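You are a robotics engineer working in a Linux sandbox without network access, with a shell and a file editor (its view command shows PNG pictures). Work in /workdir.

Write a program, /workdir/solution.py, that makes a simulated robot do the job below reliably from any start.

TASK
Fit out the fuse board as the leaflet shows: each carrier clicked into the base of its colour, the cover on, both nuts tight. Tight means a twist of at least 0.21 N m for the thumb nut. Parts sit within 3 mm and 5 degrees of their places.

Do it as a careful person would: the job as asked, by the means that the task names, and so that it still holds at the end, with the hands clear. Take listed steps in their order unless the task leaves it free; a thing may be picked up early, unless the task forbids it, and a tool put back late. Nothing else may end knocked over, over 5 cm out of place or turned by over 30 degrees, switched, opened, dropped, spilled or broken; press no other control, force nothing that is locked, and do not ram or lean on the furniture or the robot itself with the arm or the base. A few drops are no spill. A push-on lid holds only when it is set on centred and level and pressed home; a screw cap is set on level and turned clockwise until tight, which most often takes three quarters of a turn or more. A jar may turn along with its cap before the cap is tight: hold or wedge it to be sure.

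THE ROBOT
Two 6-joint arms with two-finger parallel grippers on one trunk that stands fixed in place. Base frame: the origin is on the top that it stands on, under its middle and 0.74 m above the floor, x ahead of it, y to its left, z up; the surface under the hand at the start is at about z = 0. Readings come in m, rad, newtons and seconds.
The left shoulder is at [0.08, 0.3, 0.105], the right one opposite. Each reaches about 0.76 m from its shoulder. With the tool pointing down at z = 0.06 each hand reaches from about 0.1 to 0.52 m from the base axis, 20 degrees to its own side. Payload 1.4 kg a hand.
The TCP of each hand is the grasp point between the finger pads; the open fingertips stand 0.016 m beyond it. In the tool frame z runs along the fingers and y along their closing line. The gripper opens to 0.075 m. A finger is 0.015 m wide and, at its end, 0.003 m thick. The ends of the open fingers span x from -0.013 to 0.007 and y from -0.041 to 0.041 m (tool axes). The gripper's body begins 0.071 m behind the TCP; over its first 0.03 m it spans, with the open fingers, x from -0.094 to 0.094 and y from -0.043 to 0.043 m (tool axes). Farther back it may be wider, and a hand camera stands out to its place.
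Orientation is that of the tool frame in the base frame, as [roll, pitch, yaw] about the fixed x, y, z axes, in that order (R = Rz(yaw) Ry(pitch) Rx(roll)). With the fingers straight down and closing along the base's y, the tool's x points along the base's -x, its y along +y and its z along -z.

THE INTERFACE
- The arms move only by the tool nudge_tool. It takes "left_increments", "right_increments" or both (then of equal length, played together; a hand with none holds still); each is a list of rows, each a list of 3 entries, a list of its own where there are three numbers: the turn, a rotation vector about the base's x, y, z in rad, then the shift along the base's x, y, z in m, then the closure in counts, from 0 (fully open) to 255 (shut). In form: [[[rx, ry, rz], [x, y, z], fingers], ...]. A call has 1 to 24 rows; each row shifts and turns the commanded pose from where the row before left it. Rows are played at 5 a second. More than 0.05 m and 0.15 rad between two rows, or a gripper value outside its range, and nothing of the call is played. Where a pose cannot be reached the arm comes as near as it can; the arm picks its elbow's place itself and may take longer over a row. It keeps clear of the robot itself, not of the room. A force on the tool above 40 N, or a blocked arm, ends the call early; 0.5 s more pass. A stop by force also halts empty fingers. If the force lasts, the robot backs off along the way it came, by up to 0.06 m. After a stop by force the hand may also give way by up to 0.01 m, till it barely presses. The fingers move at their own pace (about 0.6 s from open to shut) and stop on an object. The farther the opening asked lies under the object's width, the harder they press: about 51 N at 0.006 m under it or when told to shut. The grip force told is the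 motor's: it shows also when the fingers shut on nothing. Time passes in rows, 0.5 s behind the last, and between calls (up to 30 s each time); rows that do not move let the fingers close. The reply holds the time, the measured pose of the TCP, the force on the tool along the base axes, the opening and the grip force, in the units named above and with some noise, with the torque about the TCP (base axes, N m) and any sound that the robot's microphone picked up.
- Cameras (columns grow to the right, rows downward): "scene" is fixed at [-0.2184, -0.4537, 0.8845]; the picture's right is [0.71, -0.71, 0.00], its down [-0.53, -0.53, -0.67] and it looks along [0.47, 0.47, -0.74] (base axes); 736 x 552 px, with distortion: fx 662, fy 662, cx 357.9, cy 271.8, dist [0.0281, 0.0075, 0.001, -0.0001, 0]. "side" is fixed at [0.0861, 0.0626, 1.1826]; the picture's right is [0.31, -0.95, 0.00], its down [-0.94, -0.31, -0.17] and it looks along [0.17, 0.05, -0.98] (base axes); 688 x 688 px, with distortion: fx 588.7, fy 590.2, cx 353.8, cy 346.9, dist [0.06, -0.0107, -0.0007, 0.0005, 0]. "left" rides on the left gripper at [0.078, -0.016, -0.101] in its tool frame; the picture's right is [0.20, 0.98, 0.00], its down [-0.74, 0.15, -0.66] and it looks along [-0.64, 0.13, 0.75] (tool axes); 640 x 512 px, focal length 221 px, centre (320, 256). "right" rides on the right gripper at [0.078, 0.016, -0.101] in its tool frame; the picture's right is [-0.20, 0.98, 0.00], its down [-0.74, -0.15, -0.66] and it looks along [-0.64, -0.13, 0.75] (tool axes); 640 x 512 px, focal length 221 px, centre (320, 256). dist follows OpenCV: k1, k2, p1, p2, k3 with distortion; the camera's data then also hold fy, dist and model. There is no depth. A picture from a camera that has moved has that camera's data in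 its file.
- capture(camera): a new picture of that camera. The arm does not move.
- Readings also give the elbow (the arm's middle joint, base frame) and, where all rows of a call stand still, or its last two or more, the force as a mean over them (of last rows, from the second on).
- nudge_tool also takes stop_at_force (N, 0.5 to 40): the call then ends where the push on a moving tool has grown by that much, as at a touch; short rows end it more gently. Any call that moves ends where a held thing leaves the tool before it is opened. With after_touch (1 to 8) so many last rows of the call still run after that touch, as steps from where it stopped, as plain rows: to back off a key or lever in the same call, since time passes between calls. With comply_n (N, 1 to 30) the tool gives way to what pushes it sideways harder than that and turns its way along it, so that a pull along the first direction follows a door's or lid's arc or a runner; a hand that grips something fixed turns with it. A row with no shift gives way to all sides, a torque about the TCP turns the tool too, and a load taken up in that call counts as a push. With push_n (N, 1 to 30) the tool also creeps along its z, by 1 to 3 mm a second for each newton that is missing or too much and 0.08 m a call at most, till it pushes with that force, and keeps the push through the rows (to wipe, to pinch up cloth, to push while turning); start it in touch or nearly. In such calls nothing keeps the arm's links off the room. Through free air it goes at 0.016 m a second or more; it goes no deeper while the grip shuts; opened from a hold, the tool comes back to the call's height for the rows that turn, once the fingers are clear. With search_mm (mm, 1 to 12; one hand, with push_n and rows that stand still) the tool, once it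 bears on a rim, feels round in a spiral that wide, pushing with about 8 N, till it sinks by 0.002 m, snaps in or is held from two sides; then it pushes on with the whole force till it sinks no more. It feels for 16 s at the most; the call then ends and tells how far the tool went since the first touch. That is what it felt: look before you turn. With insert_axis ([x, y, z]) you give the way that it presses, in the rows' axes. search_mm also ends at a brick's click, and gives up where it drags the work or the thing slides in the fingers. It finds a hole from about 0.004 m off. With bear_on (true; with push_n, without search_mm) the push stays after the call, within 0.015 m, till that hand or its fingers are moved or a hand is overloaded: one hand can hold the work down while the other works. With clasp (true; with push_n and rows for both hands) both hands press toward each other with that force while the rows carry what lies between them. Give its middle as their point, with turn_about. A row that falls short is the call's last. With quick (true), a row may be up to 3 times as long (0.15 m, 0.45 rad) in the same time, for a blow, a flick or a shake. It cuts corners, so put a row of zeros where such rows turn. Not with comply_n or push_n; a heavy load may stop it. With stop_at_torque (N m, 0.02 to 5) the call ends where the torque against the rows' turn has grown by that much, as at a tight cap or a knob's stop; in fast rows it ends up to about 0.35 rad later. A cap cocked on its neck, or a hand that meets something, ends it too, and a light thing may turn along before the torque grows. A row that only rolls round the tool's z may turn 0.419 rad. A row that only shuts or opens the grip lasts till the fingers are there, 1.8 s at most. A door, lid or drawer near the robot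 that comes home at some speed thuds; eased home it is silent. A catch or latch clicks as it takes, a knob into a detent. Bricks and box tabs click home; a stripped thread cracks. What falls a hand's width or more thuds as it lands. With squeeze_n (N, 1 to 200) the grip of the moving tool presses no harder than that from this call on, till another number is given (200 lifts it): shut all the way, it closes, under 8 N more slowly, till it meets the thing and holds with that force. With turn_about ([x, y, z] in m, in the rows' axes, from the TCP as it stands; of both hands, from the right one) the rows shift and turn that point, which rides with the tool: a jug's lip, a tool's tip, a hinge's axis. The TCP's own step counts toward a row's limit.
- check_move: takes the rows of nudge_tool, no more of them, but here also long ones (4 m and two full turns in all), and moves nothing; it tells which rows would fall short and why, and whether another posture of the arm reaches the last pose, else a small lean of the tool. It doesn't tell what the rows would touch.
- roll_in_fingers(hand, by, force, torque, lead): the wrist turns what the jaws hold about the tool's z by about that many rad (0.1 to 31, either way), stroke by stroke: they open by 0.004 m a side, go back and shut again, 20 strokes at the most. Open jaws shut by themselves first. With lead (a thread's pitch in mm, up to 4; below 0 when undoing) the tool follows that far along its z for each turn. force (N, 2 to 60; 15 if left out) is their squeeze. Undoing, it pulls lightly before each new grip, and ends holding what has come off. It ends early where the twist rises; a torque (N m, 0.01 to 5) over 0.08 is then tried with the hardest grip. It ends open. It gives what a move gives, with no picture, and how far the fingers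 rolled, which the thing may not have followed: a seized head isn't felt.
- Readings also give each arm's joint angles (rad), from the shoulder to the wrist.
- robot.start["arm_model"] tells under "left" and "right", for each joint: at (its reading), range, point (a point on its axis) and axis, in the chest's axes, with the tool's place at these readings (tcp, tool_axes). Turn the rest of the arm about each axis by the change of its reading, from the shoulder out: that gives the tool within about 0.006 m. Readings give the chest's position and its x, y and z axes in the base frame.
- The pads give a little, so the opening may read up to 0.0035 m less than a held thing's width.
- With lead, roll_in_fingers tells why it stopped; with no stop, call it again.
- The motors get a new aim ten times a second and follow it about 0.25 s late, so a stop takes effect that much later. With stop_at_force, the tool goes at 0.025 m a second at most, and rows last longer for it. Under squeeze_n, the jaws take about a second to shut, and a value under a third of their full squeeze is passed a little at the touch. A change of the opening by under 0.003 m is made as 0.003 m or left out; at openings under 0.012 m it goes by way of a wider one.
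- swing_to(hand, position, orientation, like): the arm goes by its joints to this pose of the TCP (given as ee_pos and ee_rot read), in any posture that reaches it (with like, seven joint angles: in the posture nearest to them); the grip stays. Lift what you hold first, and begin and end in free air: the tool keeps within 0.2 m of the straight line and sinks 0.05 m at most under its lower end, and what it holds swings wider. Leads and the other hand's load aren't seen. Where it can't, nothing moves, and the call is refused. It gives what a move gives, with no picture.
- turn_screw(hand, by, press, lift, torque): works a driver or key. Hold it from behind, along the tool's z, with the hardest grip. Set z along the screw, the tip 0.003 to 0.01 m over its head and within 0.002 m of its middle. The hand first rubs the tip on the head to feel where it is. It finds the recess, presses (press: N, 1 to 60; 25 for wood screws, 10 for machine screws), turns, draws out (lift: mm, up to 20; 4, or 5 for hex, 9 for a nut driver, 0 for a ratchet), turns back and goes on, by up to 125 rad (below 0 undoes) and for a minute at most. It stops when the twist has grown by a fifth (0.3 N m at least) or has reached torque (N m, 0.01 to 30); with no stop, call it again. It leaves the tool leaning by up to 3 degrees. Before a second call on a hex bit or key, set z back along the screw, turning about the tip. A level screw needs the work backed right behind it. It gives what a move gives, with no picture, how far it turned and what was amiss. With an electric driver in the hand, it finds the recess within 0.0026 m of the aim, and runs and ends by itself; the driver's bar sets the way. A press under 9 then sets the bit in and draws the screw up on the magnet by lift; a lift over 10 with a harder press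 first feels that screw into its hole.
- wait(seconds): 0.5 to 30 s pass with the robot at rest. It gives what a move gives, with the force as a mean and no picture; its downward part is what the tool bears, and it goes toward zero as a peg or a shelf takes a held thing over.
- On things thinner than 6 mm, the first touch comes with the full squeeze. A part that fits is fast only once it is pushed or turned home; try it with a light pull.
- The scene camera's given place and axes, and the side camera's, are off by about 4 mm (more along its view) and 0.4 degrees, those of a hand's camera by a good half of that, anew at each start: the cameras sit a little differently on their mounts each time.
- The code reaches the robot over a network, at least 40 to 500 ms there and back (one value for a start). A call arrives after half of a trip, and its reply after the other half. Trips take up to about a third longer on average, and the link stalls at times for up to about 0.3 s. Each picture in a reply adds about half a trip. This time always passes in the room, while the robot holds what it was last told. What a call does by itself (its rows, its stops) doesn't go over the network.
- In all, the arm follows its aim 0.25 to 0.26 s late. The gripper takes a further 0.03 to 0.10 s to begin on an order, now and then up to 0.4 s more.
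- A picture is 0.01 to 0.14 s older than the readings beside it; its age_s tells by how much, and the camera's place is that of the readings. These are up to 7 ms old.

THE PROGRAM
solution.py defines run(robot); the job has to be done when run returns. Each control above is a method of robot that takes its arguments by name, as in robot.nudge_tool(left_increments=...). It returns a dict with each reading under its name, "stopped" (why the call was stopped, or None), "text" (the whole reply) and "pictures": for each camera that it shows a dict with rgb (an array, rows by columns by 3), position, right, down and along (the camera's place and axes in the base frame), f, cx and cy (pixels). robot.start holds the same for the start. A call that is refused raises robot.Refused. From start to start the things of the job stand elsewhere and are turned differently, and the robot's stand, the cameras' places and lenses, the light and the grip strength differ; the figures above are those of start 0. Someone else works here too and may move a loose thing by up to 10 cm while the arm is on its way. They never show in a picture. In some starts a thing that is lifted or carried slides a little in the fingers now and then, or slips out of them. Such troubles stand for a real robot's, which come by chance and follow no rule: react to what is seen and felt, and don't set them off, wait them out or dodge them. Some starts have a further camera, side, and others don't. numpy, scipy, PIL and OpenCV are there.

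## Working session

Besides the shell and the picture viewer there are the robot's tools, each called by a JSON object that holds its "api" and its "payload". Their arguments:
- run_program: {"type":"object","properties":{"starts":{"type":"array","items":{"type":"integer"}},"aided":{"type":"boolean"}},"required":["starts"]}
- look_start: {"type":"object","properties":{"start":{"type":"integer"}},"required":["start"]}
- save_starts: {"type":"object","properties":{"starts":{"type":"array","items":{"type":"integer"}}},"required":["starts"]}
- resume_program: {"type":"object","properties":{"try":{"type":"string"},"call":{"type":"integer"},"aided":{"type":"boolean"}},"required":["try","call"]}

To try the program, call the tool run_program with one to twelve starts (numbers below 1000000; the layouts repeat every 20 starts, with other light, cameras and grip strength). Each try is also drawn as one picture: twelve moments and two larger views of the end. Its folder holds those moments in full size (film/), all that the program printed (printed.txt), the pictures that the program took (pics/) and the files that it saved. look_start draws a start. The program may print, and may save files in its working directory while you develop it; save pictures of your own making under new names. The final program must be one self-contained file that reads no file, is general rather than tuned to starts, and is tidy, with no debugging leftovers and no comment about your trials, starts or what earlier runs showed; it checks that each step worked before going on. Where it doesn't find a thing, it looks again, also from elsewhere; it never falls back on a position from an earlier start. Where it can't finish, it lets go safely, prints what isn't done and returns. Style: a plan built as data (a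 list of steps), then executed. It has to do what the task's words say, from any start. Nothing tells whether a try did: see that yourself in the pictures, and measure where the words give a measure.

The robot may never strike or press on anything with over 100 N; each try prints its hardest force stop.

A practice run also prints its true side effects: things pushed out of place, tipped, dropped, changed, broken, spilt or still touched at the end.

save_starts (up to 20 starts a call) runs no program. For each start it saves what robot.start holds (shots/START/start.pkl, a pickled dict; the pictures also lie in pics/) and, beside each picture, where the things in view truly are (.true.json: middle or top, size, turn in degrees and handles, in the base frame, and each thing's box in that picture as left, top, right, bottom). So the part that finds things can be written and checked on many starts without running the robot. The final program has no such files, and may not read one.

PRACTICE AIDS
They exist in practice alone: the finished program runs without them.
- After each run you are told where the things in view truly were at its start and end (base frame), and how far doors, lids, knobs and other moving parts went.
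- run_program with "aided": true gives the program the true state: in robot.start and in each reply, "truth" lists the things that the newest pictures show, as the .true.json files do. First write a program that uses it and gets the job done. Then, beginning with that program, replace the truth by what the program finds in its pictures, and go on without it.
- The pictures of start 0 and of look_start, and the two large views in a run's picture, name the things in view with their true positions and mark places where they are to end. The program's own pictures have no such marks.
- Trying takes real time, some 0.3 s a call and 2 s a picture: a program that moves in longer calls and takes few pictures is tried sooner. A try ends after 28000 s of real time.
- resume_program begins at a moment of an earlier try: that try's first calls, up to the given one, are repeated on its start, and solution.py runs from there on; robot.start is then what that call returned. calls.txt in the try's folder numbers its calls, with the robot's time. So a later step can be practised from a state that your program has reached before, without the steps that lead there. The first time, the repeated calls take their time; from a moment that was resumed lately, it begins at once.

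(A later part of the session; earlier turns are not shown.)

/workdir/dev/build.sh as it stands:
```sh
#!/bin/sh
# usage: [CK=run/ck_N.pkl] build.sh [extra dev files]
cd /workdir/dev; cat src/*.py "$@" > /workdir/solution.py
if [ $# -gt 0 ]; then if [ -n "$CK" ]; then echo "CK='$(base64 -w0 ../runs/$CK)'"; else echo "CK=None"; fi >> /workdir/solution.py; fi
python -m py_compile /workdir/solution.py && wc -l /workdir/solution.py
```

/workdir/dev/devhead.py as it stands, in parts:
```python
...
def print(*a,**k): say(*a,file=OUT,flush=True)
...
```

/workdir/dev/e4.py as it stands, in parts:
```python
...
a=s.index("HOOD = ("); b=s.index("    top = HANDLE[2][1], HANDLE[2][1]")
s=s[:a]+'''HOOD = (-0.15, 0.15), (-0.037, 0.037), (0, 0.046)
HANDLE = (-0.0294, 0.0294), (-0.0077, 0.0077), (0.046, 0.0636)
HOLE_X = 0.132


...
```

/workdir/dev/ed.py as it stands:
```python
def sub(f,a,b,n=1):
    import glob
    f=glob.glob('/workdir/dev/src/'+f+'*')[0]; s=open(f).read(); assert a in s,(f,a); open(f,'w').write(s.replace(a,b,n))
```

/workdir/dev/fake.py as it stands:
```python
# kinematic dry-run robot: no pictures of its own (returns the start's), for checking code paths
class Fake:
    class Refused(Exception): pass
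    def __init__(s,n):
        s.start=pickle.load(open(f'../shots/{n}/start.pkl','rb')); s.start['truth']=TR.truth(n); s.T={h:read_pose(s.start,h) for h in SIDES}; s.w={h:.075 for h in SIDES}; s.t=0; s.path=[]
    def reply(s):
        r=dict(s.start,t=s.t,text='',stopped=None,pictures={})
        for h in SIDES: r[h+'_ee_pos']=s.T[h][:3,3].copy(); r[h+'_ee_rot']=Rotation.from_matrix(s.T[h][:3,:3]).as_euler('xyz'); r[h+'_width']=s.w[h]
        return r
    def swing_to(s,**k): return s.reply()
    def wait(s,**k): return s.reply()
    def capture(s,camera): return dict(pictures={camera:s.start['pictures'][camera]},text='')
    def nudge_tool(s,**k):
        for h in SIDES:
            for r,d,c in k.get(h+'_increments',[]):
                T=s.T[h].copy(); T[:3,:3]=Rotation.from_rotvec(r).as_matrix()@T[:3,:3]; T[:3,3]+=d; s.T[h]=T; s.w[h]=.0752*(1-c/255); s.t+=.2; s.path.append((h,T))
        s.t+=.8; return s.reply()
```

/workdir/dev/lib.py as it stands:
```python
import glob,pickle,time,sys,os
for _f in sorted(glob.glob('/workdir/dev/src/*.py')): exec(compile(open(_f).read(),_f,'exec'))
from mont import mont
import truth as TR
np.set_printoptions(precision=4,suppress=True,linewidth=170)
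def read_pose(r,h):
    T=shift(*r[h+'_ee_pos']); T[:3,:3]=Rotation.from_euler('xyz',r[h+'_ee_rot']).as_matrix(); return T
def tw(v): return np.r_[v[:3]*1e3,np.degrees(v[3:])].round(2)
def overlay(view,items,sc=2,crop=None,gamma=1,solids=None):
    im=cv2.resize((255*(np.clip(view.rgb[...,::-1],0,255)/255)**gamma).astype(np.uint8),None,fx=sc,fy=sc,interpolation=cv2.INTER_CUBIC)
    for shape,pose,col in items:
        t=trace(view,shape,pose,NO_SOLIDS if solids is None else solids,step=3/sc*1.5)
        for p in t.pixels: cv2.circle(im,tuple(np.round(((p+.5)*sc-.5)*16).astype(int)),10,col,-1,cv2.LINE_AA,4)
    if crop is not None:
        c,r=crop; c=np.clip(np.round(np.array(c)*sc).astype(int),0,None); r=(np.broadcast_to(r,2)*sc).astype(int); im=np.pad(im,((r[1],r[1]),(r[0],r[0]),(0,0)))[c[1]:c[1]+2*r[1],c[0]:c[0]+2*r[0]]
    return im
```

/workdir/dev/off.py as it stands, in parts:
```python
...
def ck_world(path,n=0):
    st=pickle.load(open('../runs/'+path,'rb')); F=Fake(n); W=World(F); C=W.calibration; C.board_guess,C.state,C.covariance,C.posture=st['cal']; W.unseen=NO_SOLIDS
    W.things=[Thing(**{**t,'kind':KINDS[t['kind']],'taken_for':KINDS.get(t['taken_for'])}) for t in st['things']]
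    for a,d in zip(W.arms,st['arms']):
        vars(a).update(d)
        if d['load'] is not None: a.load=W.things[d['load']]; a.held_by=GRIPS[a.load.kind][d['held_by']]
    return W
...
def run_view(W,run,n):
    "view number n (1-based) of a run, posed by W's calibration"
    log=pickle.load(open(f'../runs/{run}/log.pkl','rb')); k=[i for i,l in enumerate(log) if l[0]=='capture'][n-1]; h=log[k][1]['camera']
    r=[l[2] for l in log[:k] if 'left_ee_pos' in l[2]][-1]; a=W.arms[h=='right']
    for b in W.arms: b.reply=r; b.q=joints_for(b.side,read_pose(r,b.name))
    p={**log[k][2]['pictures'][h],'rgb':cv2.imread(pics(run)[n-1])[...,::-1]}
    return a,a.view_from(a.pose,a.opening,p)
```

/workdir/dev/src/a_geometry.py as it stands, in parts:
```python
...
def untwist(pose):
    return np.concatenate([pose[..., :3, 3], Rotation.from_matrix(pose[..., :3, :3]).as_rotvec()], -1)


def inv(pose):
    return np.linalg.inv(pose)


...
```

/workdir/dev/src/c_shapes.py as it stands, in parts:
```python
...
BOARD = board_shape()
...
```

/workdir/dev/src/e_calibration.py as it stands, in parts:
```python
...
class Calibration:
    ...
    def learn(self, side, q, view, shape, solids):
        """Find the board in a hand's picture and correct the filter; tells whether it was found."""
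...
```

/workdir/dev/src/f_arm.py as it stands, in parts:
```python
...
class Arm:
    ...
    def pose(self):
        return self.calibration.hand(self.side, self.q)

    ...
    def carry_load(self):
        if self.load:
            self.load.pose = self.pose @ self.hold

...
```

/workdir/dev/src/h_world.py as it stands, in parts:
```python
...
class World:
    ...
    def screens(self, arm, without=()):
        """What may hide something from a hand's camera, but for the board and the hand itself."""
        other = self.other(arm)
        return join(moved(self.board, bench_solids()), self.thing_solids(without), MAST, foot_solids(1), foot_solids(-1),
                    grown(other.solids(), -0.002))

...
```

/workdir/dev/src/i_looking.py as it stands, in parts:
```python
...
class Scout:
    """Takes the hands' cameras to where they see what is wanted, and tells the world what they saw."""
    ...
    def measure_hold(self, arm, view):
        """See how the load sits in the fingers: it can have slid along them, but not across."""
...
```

```bash
cd /workdir/runs/032_start0 && cut -c1-260 out.txt | head -90
```

```text
== the left nut t=939 call 636
  pick nut [ 0.133 -0.184  0.003] ls30:0.55
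  loca 643#2 bf0 s0.76 c0.91 n74 [ 0.1277 -0.1807  0.0139] b nut [0.121, -0.183, 0.008] y101.0 t0
  meas 651#3 bf0 81/82/82 hold [-1.63  0.04 -0.34 -0.29 -0.04  0.16] w29.0 rel [-365.8 -231.6   36.6] b nut [0.12, -0.181, 0.03] y101.0 t1
== the left nut t=962 call 651
  meas 654#4 bf1 88/89/89 hold [-2.    0.03  0.3   0.02 -0.32 -0.05] w29.0 rel [  0.7 132.6 133.4] b nut [0.483, 0.183, 0.134] y132.0 t0
  meas 657#5 bf1 88/88/88 hold [-2.05  0.02  0.42  0.05 -0.43 -0.07] w29.0 rel [ -0.1 132.8 118. ] b nut [0.482, 0.183, 0.118] y132.0 t1
   [659 989s] the left tool went since the first touch: [-0.0007, -0.0003, -0.0005]
  offs 1.2 13.6 6.2
  meas 664#6 bf1 87/88/88 hold [-2.59  0.01  0.69 -0.05  0.94 -0.01] w29.0 rel [  0.8 130.8 121.8] b nut [0.483, 0.182, 0.122] y131.0 t2
   [668 1013s] the left tool went since the first touch: [-0.001, 0.0007, -0.0007]
  offs 2.9 13.6 6.5
  meas 673#7 bf1 88/88/88 hold [-3.27  0.05  1.08 -0.03  2.6  -0.03] w29.0 rel [ -1.3 131.6 121.1] b nut [0.48, 0.183, 0.122] y131.0 t2
   [675 1036s] the left tool went since the first touch: [0.0004, -0.0004, -0.0008]
  offs 1.1 13.6 6.8
  meas 680#8 bf1 81/49/46 hold [-3.85  0.23  1.2  -0.1   5.03  0.02] w29.0 rel [  2.5 131.9 120.6] b nut [0.484, 0.184, 0.121] y131.0 t4
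   [682 1058s] the left tool went since the first touch: [-0.0014, 0.0005, -0.0002]
  offs 1.6 14.2 8.1
  meas 687#9 bf1 81/50/57 hold [-9.72  5.61 29.96 -0.3  -3.91 -0.  ] w29.0 rel [ 12.4 112.9 101.9] b nut [0.483, 0.186, 0.122] y130.0 t2
   [691 1086s] the left tool went since the first touch: [-0.0008, -0.0009, -0.0013]
  offs 1.8 -7.0 6.1
  loca 696#10 bf1 s0.49 c0.00 n73 [0.4882 0.1883 0.102 ] rrier [0.483, 0.147, 0.062] y-91.0 t0
  offs 0.0 0.0 0.0
  loca 698#11 bf1 s0.47 c0.02 n77 [0.4882 0.1883 0.102 ] rrier [0.483, 0.147, 0.062] y-91.0 t0
  offs 0.0 0.0 0.0
  loca 700#12 bf0 s0.38 c0.00 n66 [0.4882 0.1883 0.102 ] rrier [0.483, 0.147, 0.062] y-91.0 t0
  offs 0.0 0.0 0.0
  loca 702#13 bf0 s0.38 c0.00 n70 [0.4882 0.1883 0.102 ] rrier [0.483, 0.147, 0.062] y-91.0 t0
  offs 0.0 0.0 0.0
!!the left nut: it does not sit right
line 2170, in attempt <line 2184, in fit <line 2028, in confirm <
== the left nut t=1102 call 704
  pick nut [0.488 0.188 0.102] ls24:0.93
!!the left nut: the nut is not where it was
line 2170, in attempt <line 2183, in fit <line 2031, in seat <line 1991, in enter <line 2278, in fetch <line 1785, in fetch <line 1796, in take <line 1845, in pick_up <line 1404, in inspect <
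== the left nut t=1109 call 709
  pick nut [ 0.21  -0.32   0.012] rs12:0.96
  loca 717#16 bf0 s0.71 c0.90 n57 [ 0.1989 -0.3187  0.0093] b nut [0.191, -0.318, 0.008] y20.0 t0
  meas 722#17 bf0 62/66/66 hold [-1.18  1.05 -0.45  0.9  -0.64 -0.21] w28.8 rel [-294.7 -369.1   38.4] b nut [0.191, -0.316, 0.038] y21.0 t0
  meas 725#18 bf1 75/74/61 hold [-2.37  0.75  0.27  0.2   0.46 -0.04] w28.3 rel [-202.5  -31.6   45.2] b nut [0.28, 0.018, 0.044] y13.0 t3
  pick nut [ 0.199 -0.319  0.008] ls48:0.57
!!the left nut: the nut is not where it was
line 2170, in attempt <line 2183, in fit <line 2031, in seat <line 1991, in enter <line 2278, in fetch <line 1785, in fetch <line 1796, in take <line 1845, in pick_up <line 1404, in inspect <
```

View /workdir/runs/032_start0/film.png

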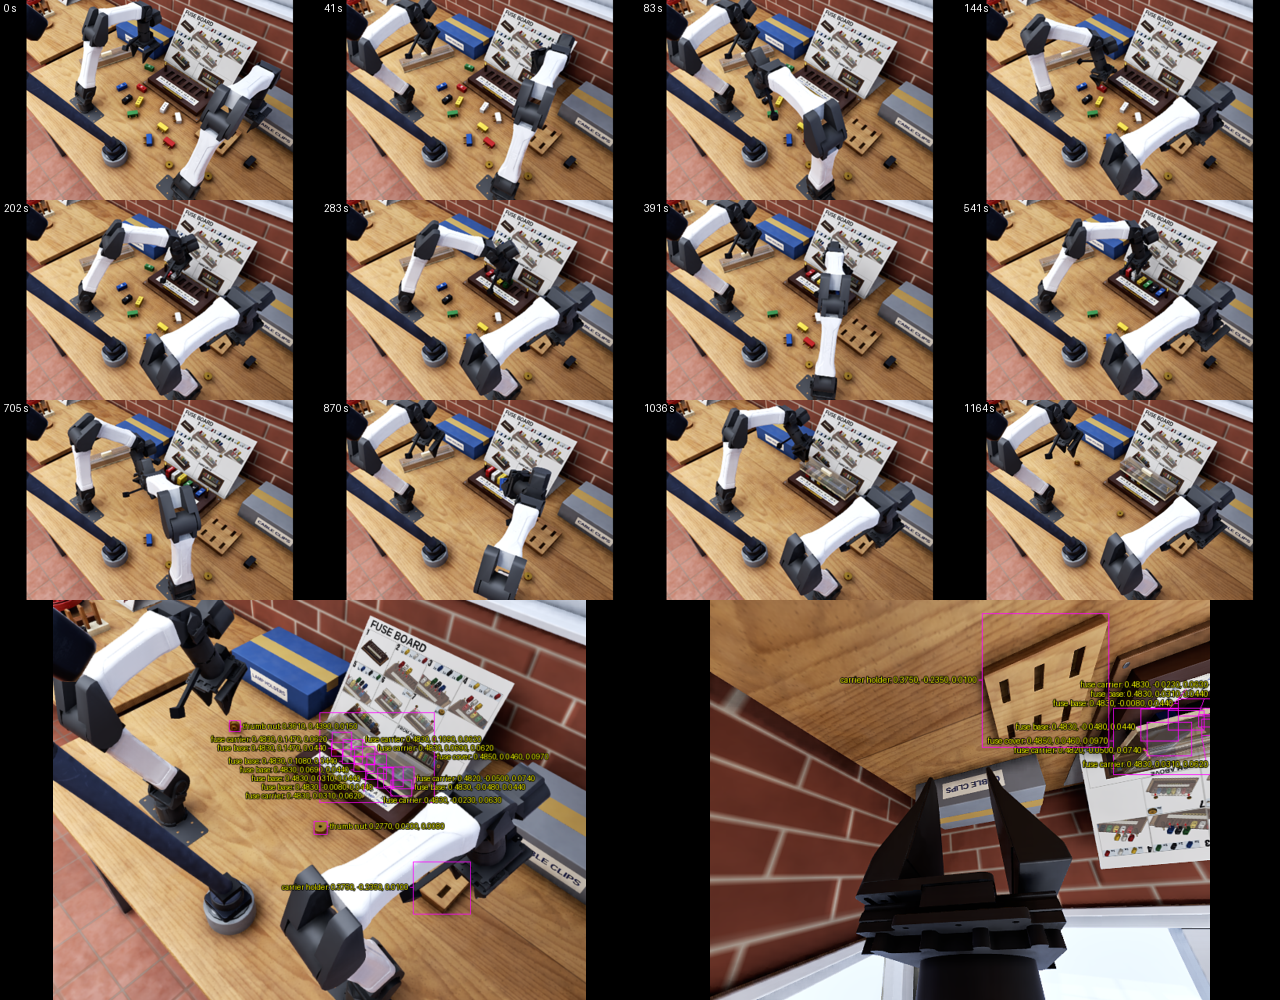

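```bash
cd /workdir/dev && cat off.py; sed -n 120,219p src/d_vision.py; ls ../runs/032_start0/pics | head -30
```

```text
# offline world from a checkpoint
exec(open('t_p.py').read())
KINDS={k.name:k for k in (BASE,CARRIER,BODY,NUT,COVER,HOLDER)}
def ck_world(path,n=0):
    st=pickle.load(open('../runs/'+path,'rb')); F=Fake(n); W=World(F); C=W.calibration; C.board_guess,C.state,C.covariance,C.posture=st['cal']; W.unseen=NO_SOLIDS
    W.things=[Thing(**{**t,'kind':KINDS[t['kind']],'taken_for':KINDS.get(t['taken_for'])}) for t in st['things']]
    for a,d in zip(W.arms,st['arms']):
        vars(a).update(d)
        if d['load'] is not None: a.load=W.things[d['load']]; a.held_by=GRIPS[a.load.kind][d['held_by']]
    return W
def setw(a,w): a.reply={**a.reply,a.name+'_width':w}
def pics(run): return sorted(glob.glob(f'../runs/{run}/pics/*.png'))[-sum(l[0]=='capture' for l in pickle.load(open(f'../runs/{run}/log.pkl','rb'))):]
def run_view(W,run,n):
    "view number n (1-based) of a run, posed by W's calibration"
    log=pickle.load(open(f'../runs/{run}/log.pkl','rb')); k=[i for i,l in enumerate(log) if l[0]=='capture'][n-1]; h=log[k][1]['camera']
    r=[l[2] for l in log[:k] if 'left_ee_pos' in l[2]][-1]; a=W.arms[h=='right']
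    for b in W.arms: b.reply=r; b.q=joints_for(b.side,read_pose(r,b.name))
    p={**log[k][2]['pictures'][h],'rgb':cv2.imread(pics(run)[n-1])[...,::-1]}
    return a,a.view_from(a.pose,a.opening,p)
    slopes: np.ndarray


def trace(view, shape, pose, solids, step=3.0):
    """Slopes tell how many pixels each point moves across its edge for a twist of the shape."""
    local = inv(view.pose) @ pose
    start, end, face, other = np.swapaxes(shape.edges, 0, 1)
    toward = inv(local)[:3, 3] - (start + end) / 2
    distance = norm(toward, axis=1)
    facing, facing_too = ((toward * normal).sum(1) > 0.03 * distance for normal in (face, other))
    rounded = ((face * other).sum(1) > 0.8) & (abs(face[:, 2] - other[:, 2]) < 0.01) & (face[:, 2] < 0.99)
    visible = np.where(rounded, facing != facing_too, facing | facing_too)
    length = norm(np.cross(end - start, toward), axis=1) / distance ** 2 * view.focal[0]
    counts = np.where(visible, np.clip(length / step, length > 1.5, 100), 0).astype(int)
    edge = np.repeat(np.arange(len(counts)), counts)
    share = (np.arange(len(edge)) - np.repeat(counts.cumsum() - counts, counts) + 1) / (counts[edge] + 1)
    points = start[edge] + (end - start)[edge] * share[:, None]
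    shown = view.shows(put(pose, points), join(solids, moved(pose, grown(shape.solids, -0.7 * MM))))
    points, edge = points[shown], edge[shown]
    seen = put(local, points)
    pixels = view.project(seen)
    along = view.project(put(local, points + (end - start)[edge] * 1e-3)) - pixels
    normals = along[:, ::-1] * (-1, 1) / (norm(along, axis=1, keepdims=True) + 1e-12)
    across = normals * view.focal / seen[:, 2:]
    push = np.c_[across, -(across * seen[:, :2]).sum(1) / seen[:, 2]] @ local[:3, :3]
    return Trace(points, pixels, normals, edge, np.c_[push, np.cross(points, push)])


@dataclass
class Fit:
    """A pose found in a picture; weight and pull are the normal equations of its edges, for a twist of it."""
    pose: np.ndarray
    support: float = 0.0
    count: int = 0
    colour: float = 0.0
    weight: np.ndarray = None
    pull: np.ndarray = None


def shown_spots(view, shape, pose, solids):
    """The shape's spots that the view shows, weighted so that the right colour on all of them scores 1."""
    if shape.colour is None:
        return np.zeros((0, 3)), np.zeros(0)
    spots = shape.spots[view.shows(put(pose, shape.spots[:, :3]), solids)]
    return spots[:, :3], spots[:, 3] / np.where(spots[:, 3] > 0, (spots[:, 3] > 0).sum(), (spots[:, 3] < 0).sum())


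def rough_fit(view, shape, pose, doubt, solids):
    """The twist, in standard deviations, that lays the shape best on the picture: a narrowing random search."""
    edges = trace(view, shape, pose, solids, step=5.0)
    spots, weights = shown_spots(view, shape, pose, solids)
    middle, scatter = np.zeros(doubt.shape[1]), np.eye(doubt.shape[1])
    if len(edges.points) < 8:
        return middle
    nx, ny = edges.normals.T
    match = np.c_[nx * nx - 0.35, 2 * nx * ny, ny * ny - 0.35] / len(nx)
    random, best = np.random.default_rng(0), middle
    for _ in range(10):
        unsure = np.median(norm(edges.slopes @ doubt @ scatter, axis=1))
        if unsure < 0.7:
            break
        blur = np.clip(0.4 * unsure, 0.5, 5)
        tries = middle + 1.2 * random.normal(size=(int(np.clip(250 * unsure, 400, 1500)), len(middle))) @ scatter.T
        tries[0] = best
        poses = inv(view.pose) @ pose @ twist(tries @ doubt.T)
        on_edges = sample(cv2.GaussianBlur(view.edge_map, (0, 0), blur), view.project(put(poses, edges.points)))
        rating = 2 * np.einsum('tpk,pk->t', on_edges, match) - 0.002 * (tries ** 2).sum(1)
        if len(spots):
            colour = cv2.GaussianBlur(view.colour_maps[shape.colour], (0, 0), blur)
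            rating += sample(colour, view.project(put(poses, spots))) @ weights
        leaders = tries[np.argsort(-rating)[:len(tries) // 25]]
        best, middle = leaders[0], leaders.mean(0)
        scatter = np.linalg.cholesky(0.85 * np.atleast_2d(np.cov(leaders.T)) + 0.1 * scatter @ scatter.T)
    return best


def fit(view, shape, pose, doubt, solids=NO_SOLIDS, search=True):
    """Lay a shape's edges on those of a picture, starting from a pose that is only this unsure."""
    amount = rough_fit(view, shape, pose, doubt, solids) if search else np.zeros(doubt.shape[1])
    for reach in (3.5, 2.5, 2.0, 1.5):
        found = pose @ twist(doubt @ amount)
        edges = trace(view, shape, found, solids)
        if len(edges.points) < 8:
            return Fit(pose)
        offsets, strength = view.nearest_edges(edges.pixels, edges.normals, reach)
        trust = np.clip(strength / 0.3, 0, 1) ** 2 / 0.3 ** 2 / np.maximum(1, np.bincount(edges.edge)[edges.edge] / 5)
        slopes, step = edges.slopes @ doubt, np.zeros(len(amount))
        for _ in range(4):
            weights = trust / (1 + ((offsets - slopes @ step) / (0.35 * reach)) ** 2) ** 1.5
            step = np.linalg.solve((slopes.T * weights) @ slopes + np.eye(len(step)),
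                                   (slopes.T * weights) @ offsets - amount)
        amount = amount + step
    left = offsets - slopes @ step
    support = np.mean(np.clip(strength / 0.25, 0, 1) * np.exp(-(left / 1.0) ** 2))
    weighted = edges.slopes.T * weights
    found = pose @ twist(doubt @ amount)
    spots, shares = shown_spots(view, shape, found, solids)
    colour = sample(view.colour_maps[shape.colour], view.pixels(put(found, spots))) @ shares if len(spots) else 0.0
    return Fit(found, support, len(left), colour, weighted @ edges.slopes, weighted @ left)

691_left.json
691_left.png
695_left.json
695_left.png
698_left.json
698_left.png
706_left.json
706_left.png
709_left.json
709_left.png
713_left.json
713_left.png
720_left.json
720_left.png
729_left.json
729_left.png
737_left.json
737_left.png
744_left.json
744_left.png
753_left.json
753_left.png
756_left.json
756_left.png
758_left.json
758_left.png
760_left.json
760_left.png
765_left.json
765_left.png
```

```bash
cd /workdir/runs/032_start0/pics && ls *.png | tr '\n' ' ' && python -c "
import cv2,numpy as np,glob
f=sorted(glob.glob('*.png'))[-18:]
ims=[cv2.resize(cv2.imread(x)[130:330,220:420],None,fx=3,fy=3,interpolation=cv2.INTER_CUBIC) for x in (f[4],f[7],f[8])]
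cv2.imwrite('/tmp/a.png',np.hstack(ims)); print(f[4],f[7],f[8])"
```

```text
691_left.png 695_left.png 698_left.png 706_left.png 709_left.png 713_left.png 720_left.png 729_left.png 737_left.png 744_left.png 753_left.png 756_left.png 758_left.png 760_left.png 765_left.png 772_right.png 775_right.png 780_right.png 783_right.png 792_left.png 720_left.png 744_left.png 753_left.png
```

View /tmp/a.png

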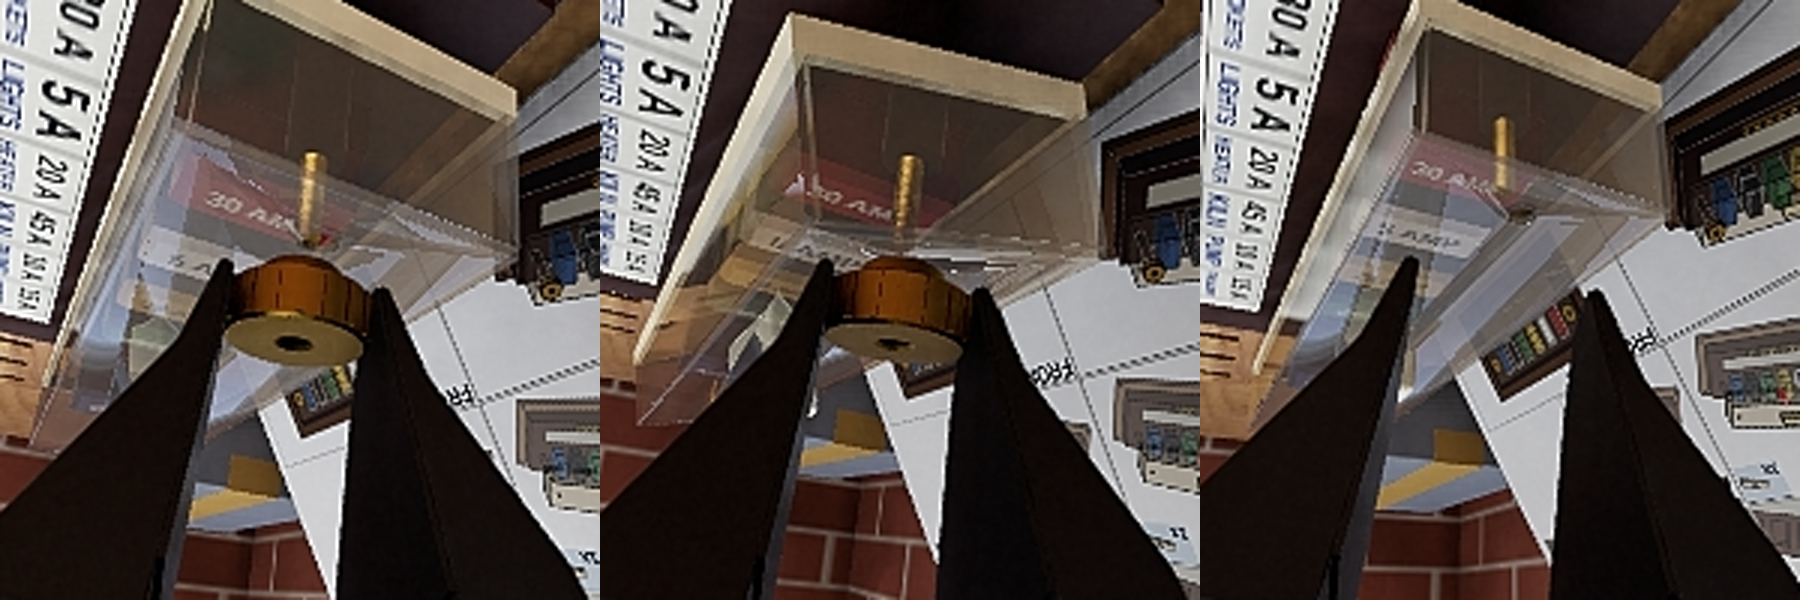

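```bash
cd /workdir/dev && cat t_p.py | head -30; cat > /tmp/t.py <<'EOF'
exec(open('off.py').read())
W=ck_world('032_start0/ck_651.pkl'); S=Scout(W)
_c=convincing
def convincing(f,k,**o): print('   ',round(f.support,2),f.count,round(f.colour,2),(untwist(inv(a.pose)@f.pose@a.held_by.tool)*1e3).round(1)); return _c(f,k,**o)
for n in range(4,10):
    a,v=run_view(W,'032_start0',n); print(n,W.calibration.learn(a.side,a.q,v,BOARD,W.screens(a))); a.carry_load(); S.measure_hold(a,v)
EOF
python /tmp/t.py
```

```text
exec(open('lib.py').read())
exec(open('data.py').read()); exec(open('fake.py').read())
def truth_world(n):
    W=World(Fake(n)); W.calibration.board_guess=board_of(n)
    for a in W.arms: a.q=a.parked
    T=TR.truth(n); cols=json.load(open('cols.json'))[str(n)]
    for t,c in zip(T,cols):
        k={'base':BASE,'carrier':CARRIER,'nut':NUT,'cover':COVER,'holder':HOLDER}[t['name'].split()[-1]]
        P=part_pose(t) if k in(BASE,CARRIER,NUT) else shift(*t['centre'][:2])@turn('z',t['yaw']*DEG)
        W.things.append(Thing(k,{NUT:'brass',COVER:'cream',HOLDER:'dark'}.get(k,c),P,1.,np.ones(3)))
    W.unseen=NO_SOLIDS
    return W
import json
def dsc(p): return '%s%s%d:%.2f'%(p.arm.name[0],'s' if p.grip.final else 'e' if p.grip.width>.04 else 'x',round(p.grip.pitch/DEG),p.ease) if p.arm else 'NONE'
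if sys.argv[0]=='t_p.py':
  for n in map(int,sys.argv[1:]):
    W=truth_world(n); out=[]; t0=time.time()
    for st in PLAN:
        c=[t for t in W.things if t.loose and t.kind is st.kind and t.colour==st.colour]
        if not c: out.append('??'); continue
        t=c[0]; s=''
        for k in range(3):
            P=Planner(W,t,st); p=P.pick(); s+=dsc(p)
            if not p.arm: break
            e,ho=P.onward(p.arm,p.grip)
            if e<P.GOOD:
                e2,spot=P.laying(p.arm,p.grip)
                if P.rather(e2,e): t.pose=spot; s+='_'; continue
            if ho:
                G,R=p.arm,ho.taker; G.q=W.calibration.readings_for(G.side,ho.pose@p.grip.tool); t.pose=ho.pose; w0=R.reply; R.reply={**w0,R.name+'_width':ho.opening}; G.reply={**w0,G.name+'_width':p.grip.width}Traceback (most recent call last):
  File "/tmp/t.py", line 1, in <module>
    exec(open('off.py').read())
    ~~~~^^^^^^^^^^^^^^^^^^^^^^^
  File "<string>", line 2, in <module>
  File "<string>", line 1, in <module>
  File "<string>", line 3, in <module>
ModuleNotFoundError: No module named 'mont'
```

```bash
cd /workdir/dev && PYTHONPATH=. python /tmp/t.py
```

```text
Traceback (most recent call last):
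  File "/tmp/t.py", line 1, in <module>
    exec(open('off.py').read())
    ~~~~^^^^^^^^^^^^^^^^^^^^^^^
  File "<string>", line 2, in <module>
  File "<string>", line 1, in <module>
  File "<string>", line 2, in <module>
  File "/workdir/dev/src/a_geometry.py", line 11, in <module>
    import cv2
ModuleNotFoundError: No module named 'cv2'
```

```bash
cd /workdir/dev && echo $PYTHONPATH; cp /tmp/t.py tt.py; python tt.py
```

```text
4 True
    0.88 58 0.59 [-2.   0.   0.3  0.4 -5.6 -1. ]
    0.89 58 0.59 [-2.3  0.1  0.7  1.9 -8.5 -1.8]
    0.89 58 0.59 [-2.3  0.1  0.8  2.1 -8.8 -1.9]
5 True
    0.88 58 0.54 [-2.1  0.   0.4  0.8 -7.5 -1.2]
    0.88 58 0.54 [-2.1  0.   0.5  1.1 -8.5 -1.3]
    0.88 58 0.54 [-2.1  0.   0.5  1.2 -8.6 -1.4]
6 True
    0.87 57 0.46 [-2.6  0.   0.7 -0.8 16.4 -0.3]
    0.88 57 0.47 [-2.6  0.   0.6 -0.1 22.8 -0.6]
    0.88 57 0.48 [-2.6  0.   0.6 -0.1 23.7 -0.6]
7 True
    0.88 57 0.2 [-3.3  0.1  1.1 -0.5 45.4 -0.4]
    0.88 57 0.21 [-3.4  0.1  1.2  0.2 51.8 -0.9]
    0.88 57 0.22 [-3.4  0.1  1.2  0.3 52.7 -1. ]
8 True
    0.81 58 -0.35 [-3.9  0.2  1.2 -1.8 87.7  0.4]
    0.49 64 0.56 [  4.5  -1.2   6.3 -11.3  43.7   7.6]
    0.46 65 0.58 [ 6.   0.2  3.9  4.2 35.5 -2.5]
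9 True
    0.81 58 -0.47 [ -4.2   0.2   1.2   1.3 101.2  -1.6]
    0.5 63 0.51 [ 3.4 -1.4  7.4 -0.2 30.3  1. ]
    0.57 58 0.64 [ -9.7   5.6  30.   -5.2 -68.2  -0.1]
```

```bash
cd /workdir/dev && python -c "
from ed import sub
sub('i_','found.support + 0.3 * found.colour + liking','found.support + 0.3 * max(found.colour, 0) + liking')
" && sed -i 's/^STEPS=.*/STEPS=[12,13,14,15,16]; Job.ATTEMPTS=3/' s2.py && ./build.sh devhead.py spy.py s2.py
```

```text
2303 /workdir/solution.py
```

{"api": "run_program", "payload": {"starts": [200,201,203], "aided": true}}

```text
start 200: the program ran to its end; ended at 785 s after 349 calls; force stops 0; side effects: none; picture: runs/033_start200/film.png
truly, at the start (base frame, m): fuse base middle [0.328, 0.2, 0.012], turned -174.0 degrees; fuse base middle [0.317, 0.031, 0.012], turned 106.0 degrees; fuse base middle [0.258, 0.14, 0.012], turned 115.0 degrees; fuse base middle [0.465, 0.286, 0.012], turned 13.0 degrees; fuse base middle [0.227, 0.194, 0.012], turned 94.0 degrees; fuse base middle [0.263, 0.279, 0.012], turned 80.0 degrees; fuse cover middle [0.346, 0.507, 0.032], turned 164.0 degrees; fuse carrier middle [0.189, -0.115, 0.011], turned 2.0 degrees; fuse carrier middle [0.313, -0.052, 0.011], turned -38.0 degrees; fuse carrier middle [0.225, -0.043, 0.011], turned 3.0 degrees; fuse carrier middle [0.184, 0.104, 0.011], turned 55.0 degrees; fuse carrier middle [0.354, -0.403, 0.011], turned 87.0 degrees; fuse carrier middle [0.139, -0.042, 0.011], turned -41.0 degrees; thumb nut middle [0.191, -0.318, 0.008], turned 20.0 degrees; thumb nut middle [0.121, -0.183, 0.008], turned 101.0 degrees; carrier holder middle [0.375, -0.235, 0.01], turned -90.0 degrees
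truly, at the end (base frame, m): fuse base middle [0.328, 0.2, 0.012], turned -174.0 degrees; fuse base middle [0.317, 0.031, 0.012], turned 106.0 degrees; fuse base middle [0.258, 0.14, 0.012], turned 115.0 degrees; fuse base middle [0.465, 0.286, 0.012], turned 13.0 degrees; fuse base middle [0.227, 0.194, 0.012], turned 94.0 degrees; fuse base middle [0.263, 0.279, 0.012], turned 80.0 degrees; fuse cover middle [0.482, 0.05, 0.075], turned 90.0 degrees; fuse carrier middle [0.189, -0.115, 0.011], turned 2.0 degrees; fuse carrier middle [0.313, -0.052, 0.011], turned -38.0 degrees; fuse carrier middle [0.225, -0.043, 0.011], turned 3.0 degrees; fuse carrier middle [0.184, 0.104, 0.011], turned 55.0 degrees; fuse carrier middle [0.354, -0.403, 0.011], turned 87.0 degrees; fuse carrier middle [0.139, -0.042, 0.011], turned -41.0 degrees; thumb nut middle [0.483, -0.082, 0.096], turned 59.0 degrees; thumb nut middle [0.483, 0.182, 0.096], turned 121.0 degrees; carrier holder middle [0.375, -0.235, 0.01], turned -90.0 degrees
left []

start 201: the program ran to its end; ended at 200 s after 107 calls; force stops 0; side effects: fb cover is still touched; picture: runs/033_start201/film.png
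truly, at the start (base frame, m): fuse base middle [0.478, 0.38, 0.012], turned -18.0 degrees; fuse base middle [0.144, 0.067, 0.012], turned -137.0 degrees; fuse base middle [0.25, 0.133, 0.012], turned -17.0 degrees; fuse base middle [0.328, 0.2, 0.012], turned 105.0 degrees; fuse base middle [0.133, 0.183, 0.012], turned -170.0 degrees; fuse base middle [0.297, 0.005, 0.012], turned -41.0 degrees; fuse cover middle [0.34, 0.53, 0.032], turned 162.0 degrees; fuse carrier middle [0.173, -0.053, 0.011], turned -171.0 degrees; fuse carrier middle [0.32, 0.105, 0.011], turned 177.0 degrees; fuse carrier middle [0.142, -0.234, 0.011], turned 168.0 degrees; fuse carrier middle [0.266, -0.094, 0.011], turned 5.0 degrees; fuse carrier middle [0.259, -0.183, 0.011], turned -9.0 degrees; fuse carrier middle [0.469, -0.323, 0.011], turned -122.0 degrees; thumb nut middle [0.288, -0.368, 0.008], turned -29.0 degrees; thumb nut middle [0.345, -0.389, 0.008], turned -166.0 degrees; carrier holder middle [0.375, -0.185, 0.01], turned -90.0 degrees
truly, at the end (base frame, m): fuse base middle [0.478, 0.38, 0.012], turned -18.0 degrees; fuse base middle [0.144, 0.067, 0.012], turned -137.0 degrees; fuse base middle [0.25, 0.133, 0.012], turned -17.0 degrees; fuse base middle [0.328, 0.2, 0.012], turned 105.0 degrees; fuse base middle [0.133, 0.183, 0.012], turned -170.0 degrees; fuse base middle [0.297, 0.005, 0.012], turned -41.0 degrees; fuse cover middle [0.283, 0.358, 0.069], turned 38.0 degrees; fuse carrier middle [0.173, -0.053, 0.011], turned -171.0 degrees; fuse carrier middle [0.32, 0.105, 0.011], turned 177.0 degrees; fuse carrier middle [0.142, -0.234, 0.011], turned 168.0 degrees; fuse carrier middle [0.266, -0.094, 0.011], turned 5.0 degrees; fuse carrier middle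 [0.259, -0.183, 0.011], turned -9.0 degrees; fuse carrier middle [0.469, -0.323, 0.011], turned -122.0 degrees; thumb nut middle [0.288, -0.368, 0.008], turned -29.0 degrees; thumb nut middle [0.345, -0.389, 0.008], turned -166.0 degrees; carrier holder middle [0.375, -0.185, 0.01], turned -90.0 degrees
left ['the cover', 'the left nut', 'the right nut', 'tightening the left nut', 'tightening the right nut']

start 203: the program ran to its end; ended at 288 s after 122 calls; force stops 0; side effects: fb cover is still touched; picture: runs/033_start203/film.png
truly, at the start (base frame, m): fuse base middle [0.419, 0.16, 0.012], turned 153.0 degrees; fuse base middle [0.205, 0.129, 0.012], turned 19.0 degrees; fuse base middle [0.267, -0.118, 0.012], turned -77.0 degrees; fuse base middle [0.484, 0.197, 0.012], turned 64.0 degrees; fuse base middle [0.233, 0.047, 0.012], turned 94.0 degrees; fuse base middle [0.487, 0.126, 0.012], turned 59.0 degrees; fuse cover middle [0.358, 0.285, 0.032], turned 3.0 degrees; fuse carrier middle [0.298, -0.185, 0.011], turned 6.0 degrees; fuse carrier middle [0.167, -0.444, 0.011], turned 20.0 degrees; fuse carrier middle [0.273, -0.273, 0.011], turned -6.0 degrees; fuse carrier middle [0.321, -0.56, 0.011], turned 164.0 degrees; fuse carrier middle [0.414, -0.555, 0.011], turned 99.0 degrees; fuse carrier middle [0.348, -0.279, 0.019], turned 177.0 degrees; thumb nut middle [0.186, -0.273, 0.008], turned 150.0 degrees; thumb nut middle [0.162, -0.375, 0.008], turned -122.0 degrees; carrier holder middle [0.375, -0.385, 0.01], turned -90.0 degrees
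truly, at the end (base frame, m): fuse base middle [0.419, 0.16, 0.012], turned 153.0 degrees; fuse base middle [0.205, 0.129, 0.012], turned 19.0 degrees; fuse base middle [0.267, -0.118, 0.012], turned -77.0 degrees; fuse base middle [0.484, 0.197, 0.012], turned 64.0 degrees; fuse base middle [0.233, 0.047, 0.012], turned 94.0 degrees; fuse base middle [0.487, 0.126, 0.012], turned 59.0 degrees; fuse cover middle [0.301, 0.457, 0.072], turned 167.0 degrees; fuse carrier middle [0.298, -0.185, 0.011], turned 6.0 degrees; fuse carrier middle [0.167, -0.444, 0.011], turned 20.0 degrees; fuse carrier middle [0.273, -0.273, 0.011], turned -6.0 degrees; fuse carrier middle [0.321, -0.56, 0.011], turned 164.0 degrees; fuse carrier middle [0.414, -0.555, 0.011], turned 99.0 degrees; fuse carrier middle [0.348, -0.279, 0.019], turned 177.0 degrees; thumb nut middle [0.186, -0.273, 0.008], turned 150.0 degrees; thumb nut middle [0.162, -0.375, 0.008], turned -122.0 degrees; carrier holder middle [0.375, -0.385, 0.01], turned -90.0 degrees
left ['the cover', 'the left nut', 'the right nut', 'tightening the left nut', 'tightening the right nut']
```

```bash
cd /workdir/runs; for s in 200 201 203; do echo "#### $s"; cut -c1-230 033_start$s/out.txt | head -70; done
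```

```text
#### 200
board [0.4898 0.0554] 0.6987751504951313 129.7 ['cover', 'blue base', 'green base', 'white carrier', 'red carrier', 'black base', 'green carrier', 'yellow carrier', 'yellow base', 'blue carrier', 'red base', 'white base', 'nut', '
== the cover t=130 call 66
  pick cover [ 0.347  0.516 -0.001] ls36:0.80
  loca 72#29 bf0 s0.76 c0.72 n891 [0.3471 0.5152 0.    ] cover [0.346, 0.507, 0.032] y164.0 t0
  meas 77#30 bf0 80/78/48 hold [-0.27  0.17 -0.29  0.53 -0.32 -0.21] w59.4 rel [-144.1  458.1   21.4] cover [0.342, 0.503, 0.053] y163.0 t2
== the cover t=145 call 77
  meas 80#31 bf1 73/47/47 hold [-0.26 -1.18  0.02  0.09 -0.34 -0.34] w59.4 rel [ -5.1   1.5 113.3] cover [0.477, 0.05, 0.147] y90.0 t2
  meas 83#32 bf1 74/66/59 hold [-0.23 -0.88 -0.21  0.28 -0.27 -0.31] w59.4 rel [-2.   0.1 64.6] cover [0.48, 0.049, 0.098] y89.0 t1
  offs 2.4 -1.6 0.6
  loca 91#33 bf0 s0.60 c0.64 n776 [0.4902 0.0556 0.0425] cover [0.482, 0.05, 0.075] y90.0 t0
  offs 0.0 0.0 0.0
== the left nut t=169 call 91
  pick nut [ 0.204 -0.318  0.008] ls48:0.53
  loca 99#35 bf0 s0.73 c0.37 n82 [ 0.1971 -0.311   0.0097] b nut [0.191, -0.318, 0.008] y20.0 t0
!!the left nut: the nut is not where it was
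line 2170, in attempt <line 2183, in fit <line 2031, in seat <line 1991, in enter <line 2278, in fetch <line 1785, in fetch <line 1796, in take <line 1851, in pick_up <line 1865, in close_in <
== the left nut t=187 call 101
  pick nut [ 0.131 -0.179  0.011] ls30:0.86
  loca 109#37 bf0 s0.76 c0.76 n78 [ 0.1267 -0.1782  0.0103] b nut [0.121, -0.183, 0.008] y101.0 t0
  meas 115#38 bf0 77/77/77 hold [-1.55 -2.08  1.57 -0.52 -0.71  0.41] w28.6 rel [-369.7 -227.9   30.5] b nut [0.118, -0.179, 0.029] y101.0 t1
== the left nut t=205 call 115
  meas 118#39 bf1 79/80/34 hold [-2.12 -1.9   2.33 -0.18 -1.01  0.22] w28.6 rel [  0.7 133.4 126.2] b nut [0.483, 0.184, 0.126] y147.0 t1
  meas 121#40 bf1 80/80/80 hold [-2.19 -1.91  2.56 -0.44 -1.13  0.41] w28.6 rel [  0.8 131.1 118. ] b nut [0.483, 0.182, 0.118] y146.0 t1
   [122 234s] the left tool went since the first touch: [-0.0002, 0.0002, -0.0017]
  offs 2.3 -3.8 3.2
  loca 127#41 bf1 s0.77 c0.68 n80 [0.4867 0.1898 0.1038] b nut [0.483, 0.182, 0.102] y144.0 t0
  offs 3.0 1.8 0.6
== the right nut t=238 call 127
  pick nut [ 0.205 -0.317  0.006] rs24:0.84
  loca 137#44 bf0 s0.59 c0.81 n74 [ 0.1997 -0.3119  0.0162] b nut [0.191, -0.318, 0.008] y20.0 t0
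  meas 142#45 bf0 63/77/77 hold [-4.45 -1.61  7.29 -1.05  2.45  0.49] w28.3 rel [-293.7 -370.6   40.2] b nut [0.189, -0.319, 0.037] y18.0 t1
== the right nut t=262 call 142
  meas 144#46 bf0 78/79/34 hold [-4.72 -1.48  7.59 -0.29  1.96  0.36] w28.3 rel [  -0.4 -133.8  131.9] b nut [0.482, -0.084, 0.133] y79.0 t1
  meas 147#47 bf0 78/77/77 hold [-4.77 -1.42  7.74 -0.95  2.18  0.65] w28.3 rel [   0.4 -131.4  115.3] b nut [0.483, -0.082, 0.116] y79.0 t2
   [151 291s] the right tool went since the first touch: [-0.0006, 0.0003, -0.0018]
  offs 2.1 -2.3 5.1
  loca 156#48 bf0 s0.58 c0.54 n75 [ 0.4865 -0.0745  0.1031] b nut [0.483, -0.082, 0.102] y76.0 t0
  offs 5.9 1.1 2.7
  loca 159#49 bf0 s0.66 c0.84 n74 [ 0.49   -0.0773  0.1019] b nut [0.483, -0.082, 0.102] y76.0 t0
  offs 2.4 -0.1 0.7
== tightening the left nut t=300 call 159
  stroke left pitch 24 sweep 60
   [239 523s] stopped in row 3 (left hand): the torque grew by the amount asked; the commanded pose is now the measured one
  twist 0.15 False turned -12 F [-2.5, 1.5, 0.1] T [0.05, 0.01, -0.01] 51.1
   [244 531s] stopped in row 10 (left hand): the torque grew by the amount asked; the commanded pose is now the measured one
  twist 0.26 False turned -20 F [-0.2, 0.3, -0.4] T [0.22, 0.13, -0.03] 51.4
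   [249 538s] stopped in row 6 (left hand): the torque grew by the amount asked; the commanded pose is now the measured one
  twist 0.26 False turned -12 F [-2.1, 1.5, -1.1] T [0.14, 0.06, -0.04] 50.5
  loca 253#51 bf0 s0.78 c0.73 n74 [0.4867 0.1863 0.0978] b nut [0.483, 0.182, 0.096] y121.0 t0
  offs 2.5 1.3 1.2
== tightening the right nut t=541 call 253
  stroke right pitch 42 sweep 60
   [333 763s] stopped in row 3 (right hand): the torque grew by the amount asked; the commanded pose is now the measured one
  twist 0.15 False turned -8 F [-3.6, -0.4, -0.6] T [0.05, -0.02, -0.06] 51.2
   [338 770s] stopped in row 7 (right hand): the torque grew by the amount asked; the commanded pose is now the measured one
  twist 0.26 False turned -14 F [-0.9, -0.2, -1.7] T [0.03, -0.04, -0.01] 51.1
   [343 775s] stopped in row 3 (right hand): the torque grew by the amount asked; the commanded pose is now the measured one
  twist 0.26 False turned -3 F [-3.1, -1.5, -2.0] T [0.06, 0.01, -0.05] 50.9
  loca 347#53 bf1 s0.61 c0.77 n77 [ 0.4924 -0.077   0.0961] b nut [0.483, -0.082, 0.096] y59.0 t0
  offs 0.7 -0.4 0.1
#### 201
board [0.4894 0.0934] -0.79917501783435 128.1 ['cover', 'red base', 'black carrier', 'white base', 'green carrier', 'red carrier', 'green base', 'yellow base', 'white base', 'blue base', 'yellow carrier', 'holder', 'black base', '
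== the cover t=128 call 66
  pick cover [ 0.351  0.529 -0.003] ls30:0.86
  loca 72#29 bf0 s0.70 c0.84 n917 [0.3516 0.53   0.0007] cover [0.34, 0.53, 0.032] y162.0 t0
  meas 77#30 bf0 69/49/35 hold [0.53 0.86 0.55 0.06 0.46 0.37] w59.7 rel [-151.9  429.6   21.8] cover [0.334, 0.526, 0.052] y162.0 t2
== the cover t=144 call 77
!!the cover: the cover is not seen in the hand
line 2170, in attempt <line 2183, in fit <line 2031, in seat <line 1992, in enter <line 1963, in hover <line 1949, in sight <line 2253, in g <line 1425, in measure_hold <
== the cover t=162 call 83
!!the cover: the cover is not seen in the hand
line 2170, in attempt <line 2183, in fit <line 2031, in seat <line 1992, in enter <line 1963, in hover <line 1949, in sight <line 2253, in g <line 1425, in measure_hold <
== the cover t=169 call 88
!!the cover: the cover is not seen in the hand
line 2170, in attempt <line 2183, in fit <line 2031, in seat <line 1992, in enter <line 1963, in hover <line 1949, in sight <line 2253, in g <line 1425, in measure_hold <
!!back: the cover is not seen in the hand
line 2170, in attempt <line 2189, in stand_back <line 1907, in lay_aside <line 1912, in put_down <line 2253, in g <line 1425, in measure_hold <
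!!back: the cover is not seen in the hand
line 2170, in attempt <line 2189, in stand_back <line 1907, in lay_aside <line 1912, in put_down <line 2253, in g <line 1425, in measure_hold <
!!back: the cover is not seen in the hand
line 2170, in attempt <line 2189, in stand_back <line 1907, in lay_aside <line 1912, in put_down <line 2253, in g <line 1425, in measure_hold <
#### 203
board [ 0.4825 -0.1156] -2.198867246553071 161.6 ['red base', 'blue base', 'green base', 'cover', 'black base', 'yellow base', 'white base', 'nut', 'nut', 'yellow carrier', 'red carrier', 'blue base', 'black base', 'white carrier'
== the cover t=162 call 66
  pick cover [0.371 0.274 0.   ] rs60:0.55
  loca 73#29 bf0 s0.32 c0.80 n717 [0.3184 0.2056 0.0013] cover [0.358, 0.285, 0.032] y3.0 t0
!!the cover: the fingers did not shut on the cover
line 2170, in attempt <line 2183, in fit <line 2031, in seat <line 1991, in enter <line 2278, in fetch <line 1785, in fetch <line 1796, in take <line 1851, in pick_up <line 1876, in close_in <
== the cover t=200 call 84
  pick cover [0.318 0.206 0.001] rs42:0.73
!!the cover: the cover is not where it was
line 2170, in attempt <line 2183, in fit <line 2031, in seat <line 1991, in enter <line 2278, in fetch <line 1785, in fetch <line 1796, in take <line 1845, in pick_up <line 1404, in inspect <
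== the cover t=212 call 89
  pick cover [ 0.371  0.275 -0.001] ls6:0.49
  loca 98#33 bf1 s0.39 c1.00 n132 [ 0.3733  0.2724 -0.0027] cover [0.358, 0.285, 0.032] y3.0 t0
  meas 105#34 bf0 69/73/43 hold [-0.42  0.08  1.02  0.33 -0.37  0.21] w59.7 rel [-125.6  382.7   22. ] cover [0.355, 0.285, 0.057] y3.0 t1
!!the cover: there is no place for the cover
line 2170, in attempt <line 2183, in fit <line 2031, in seat <line 1991, in enter <line 2278, in fetch <line 1786, in fetch <line 1808, in go_on <
!!back: the cover is not seen in the hand
line 2170, in attempt <line 2189, in stand_back <line 1907, in lay_aside <line 1912, in put_down <line 2253, in g <line 1425, in measure_hold <
!!back: the cover is not seen in the hand
line 2170, in attempt <line 2189, in stand_back <line 1907, in lay_aside <line 1912, in put_down <line 2253, in g <line 1425, in measure_hold <
!!back: the cover is not seen in the hand
line 2170, in attempt <line 2189, in stand_back <line 1907, in lay_aside <line 1912, in put_down <line 2253, in g <line 1425, in measure_hold <
```

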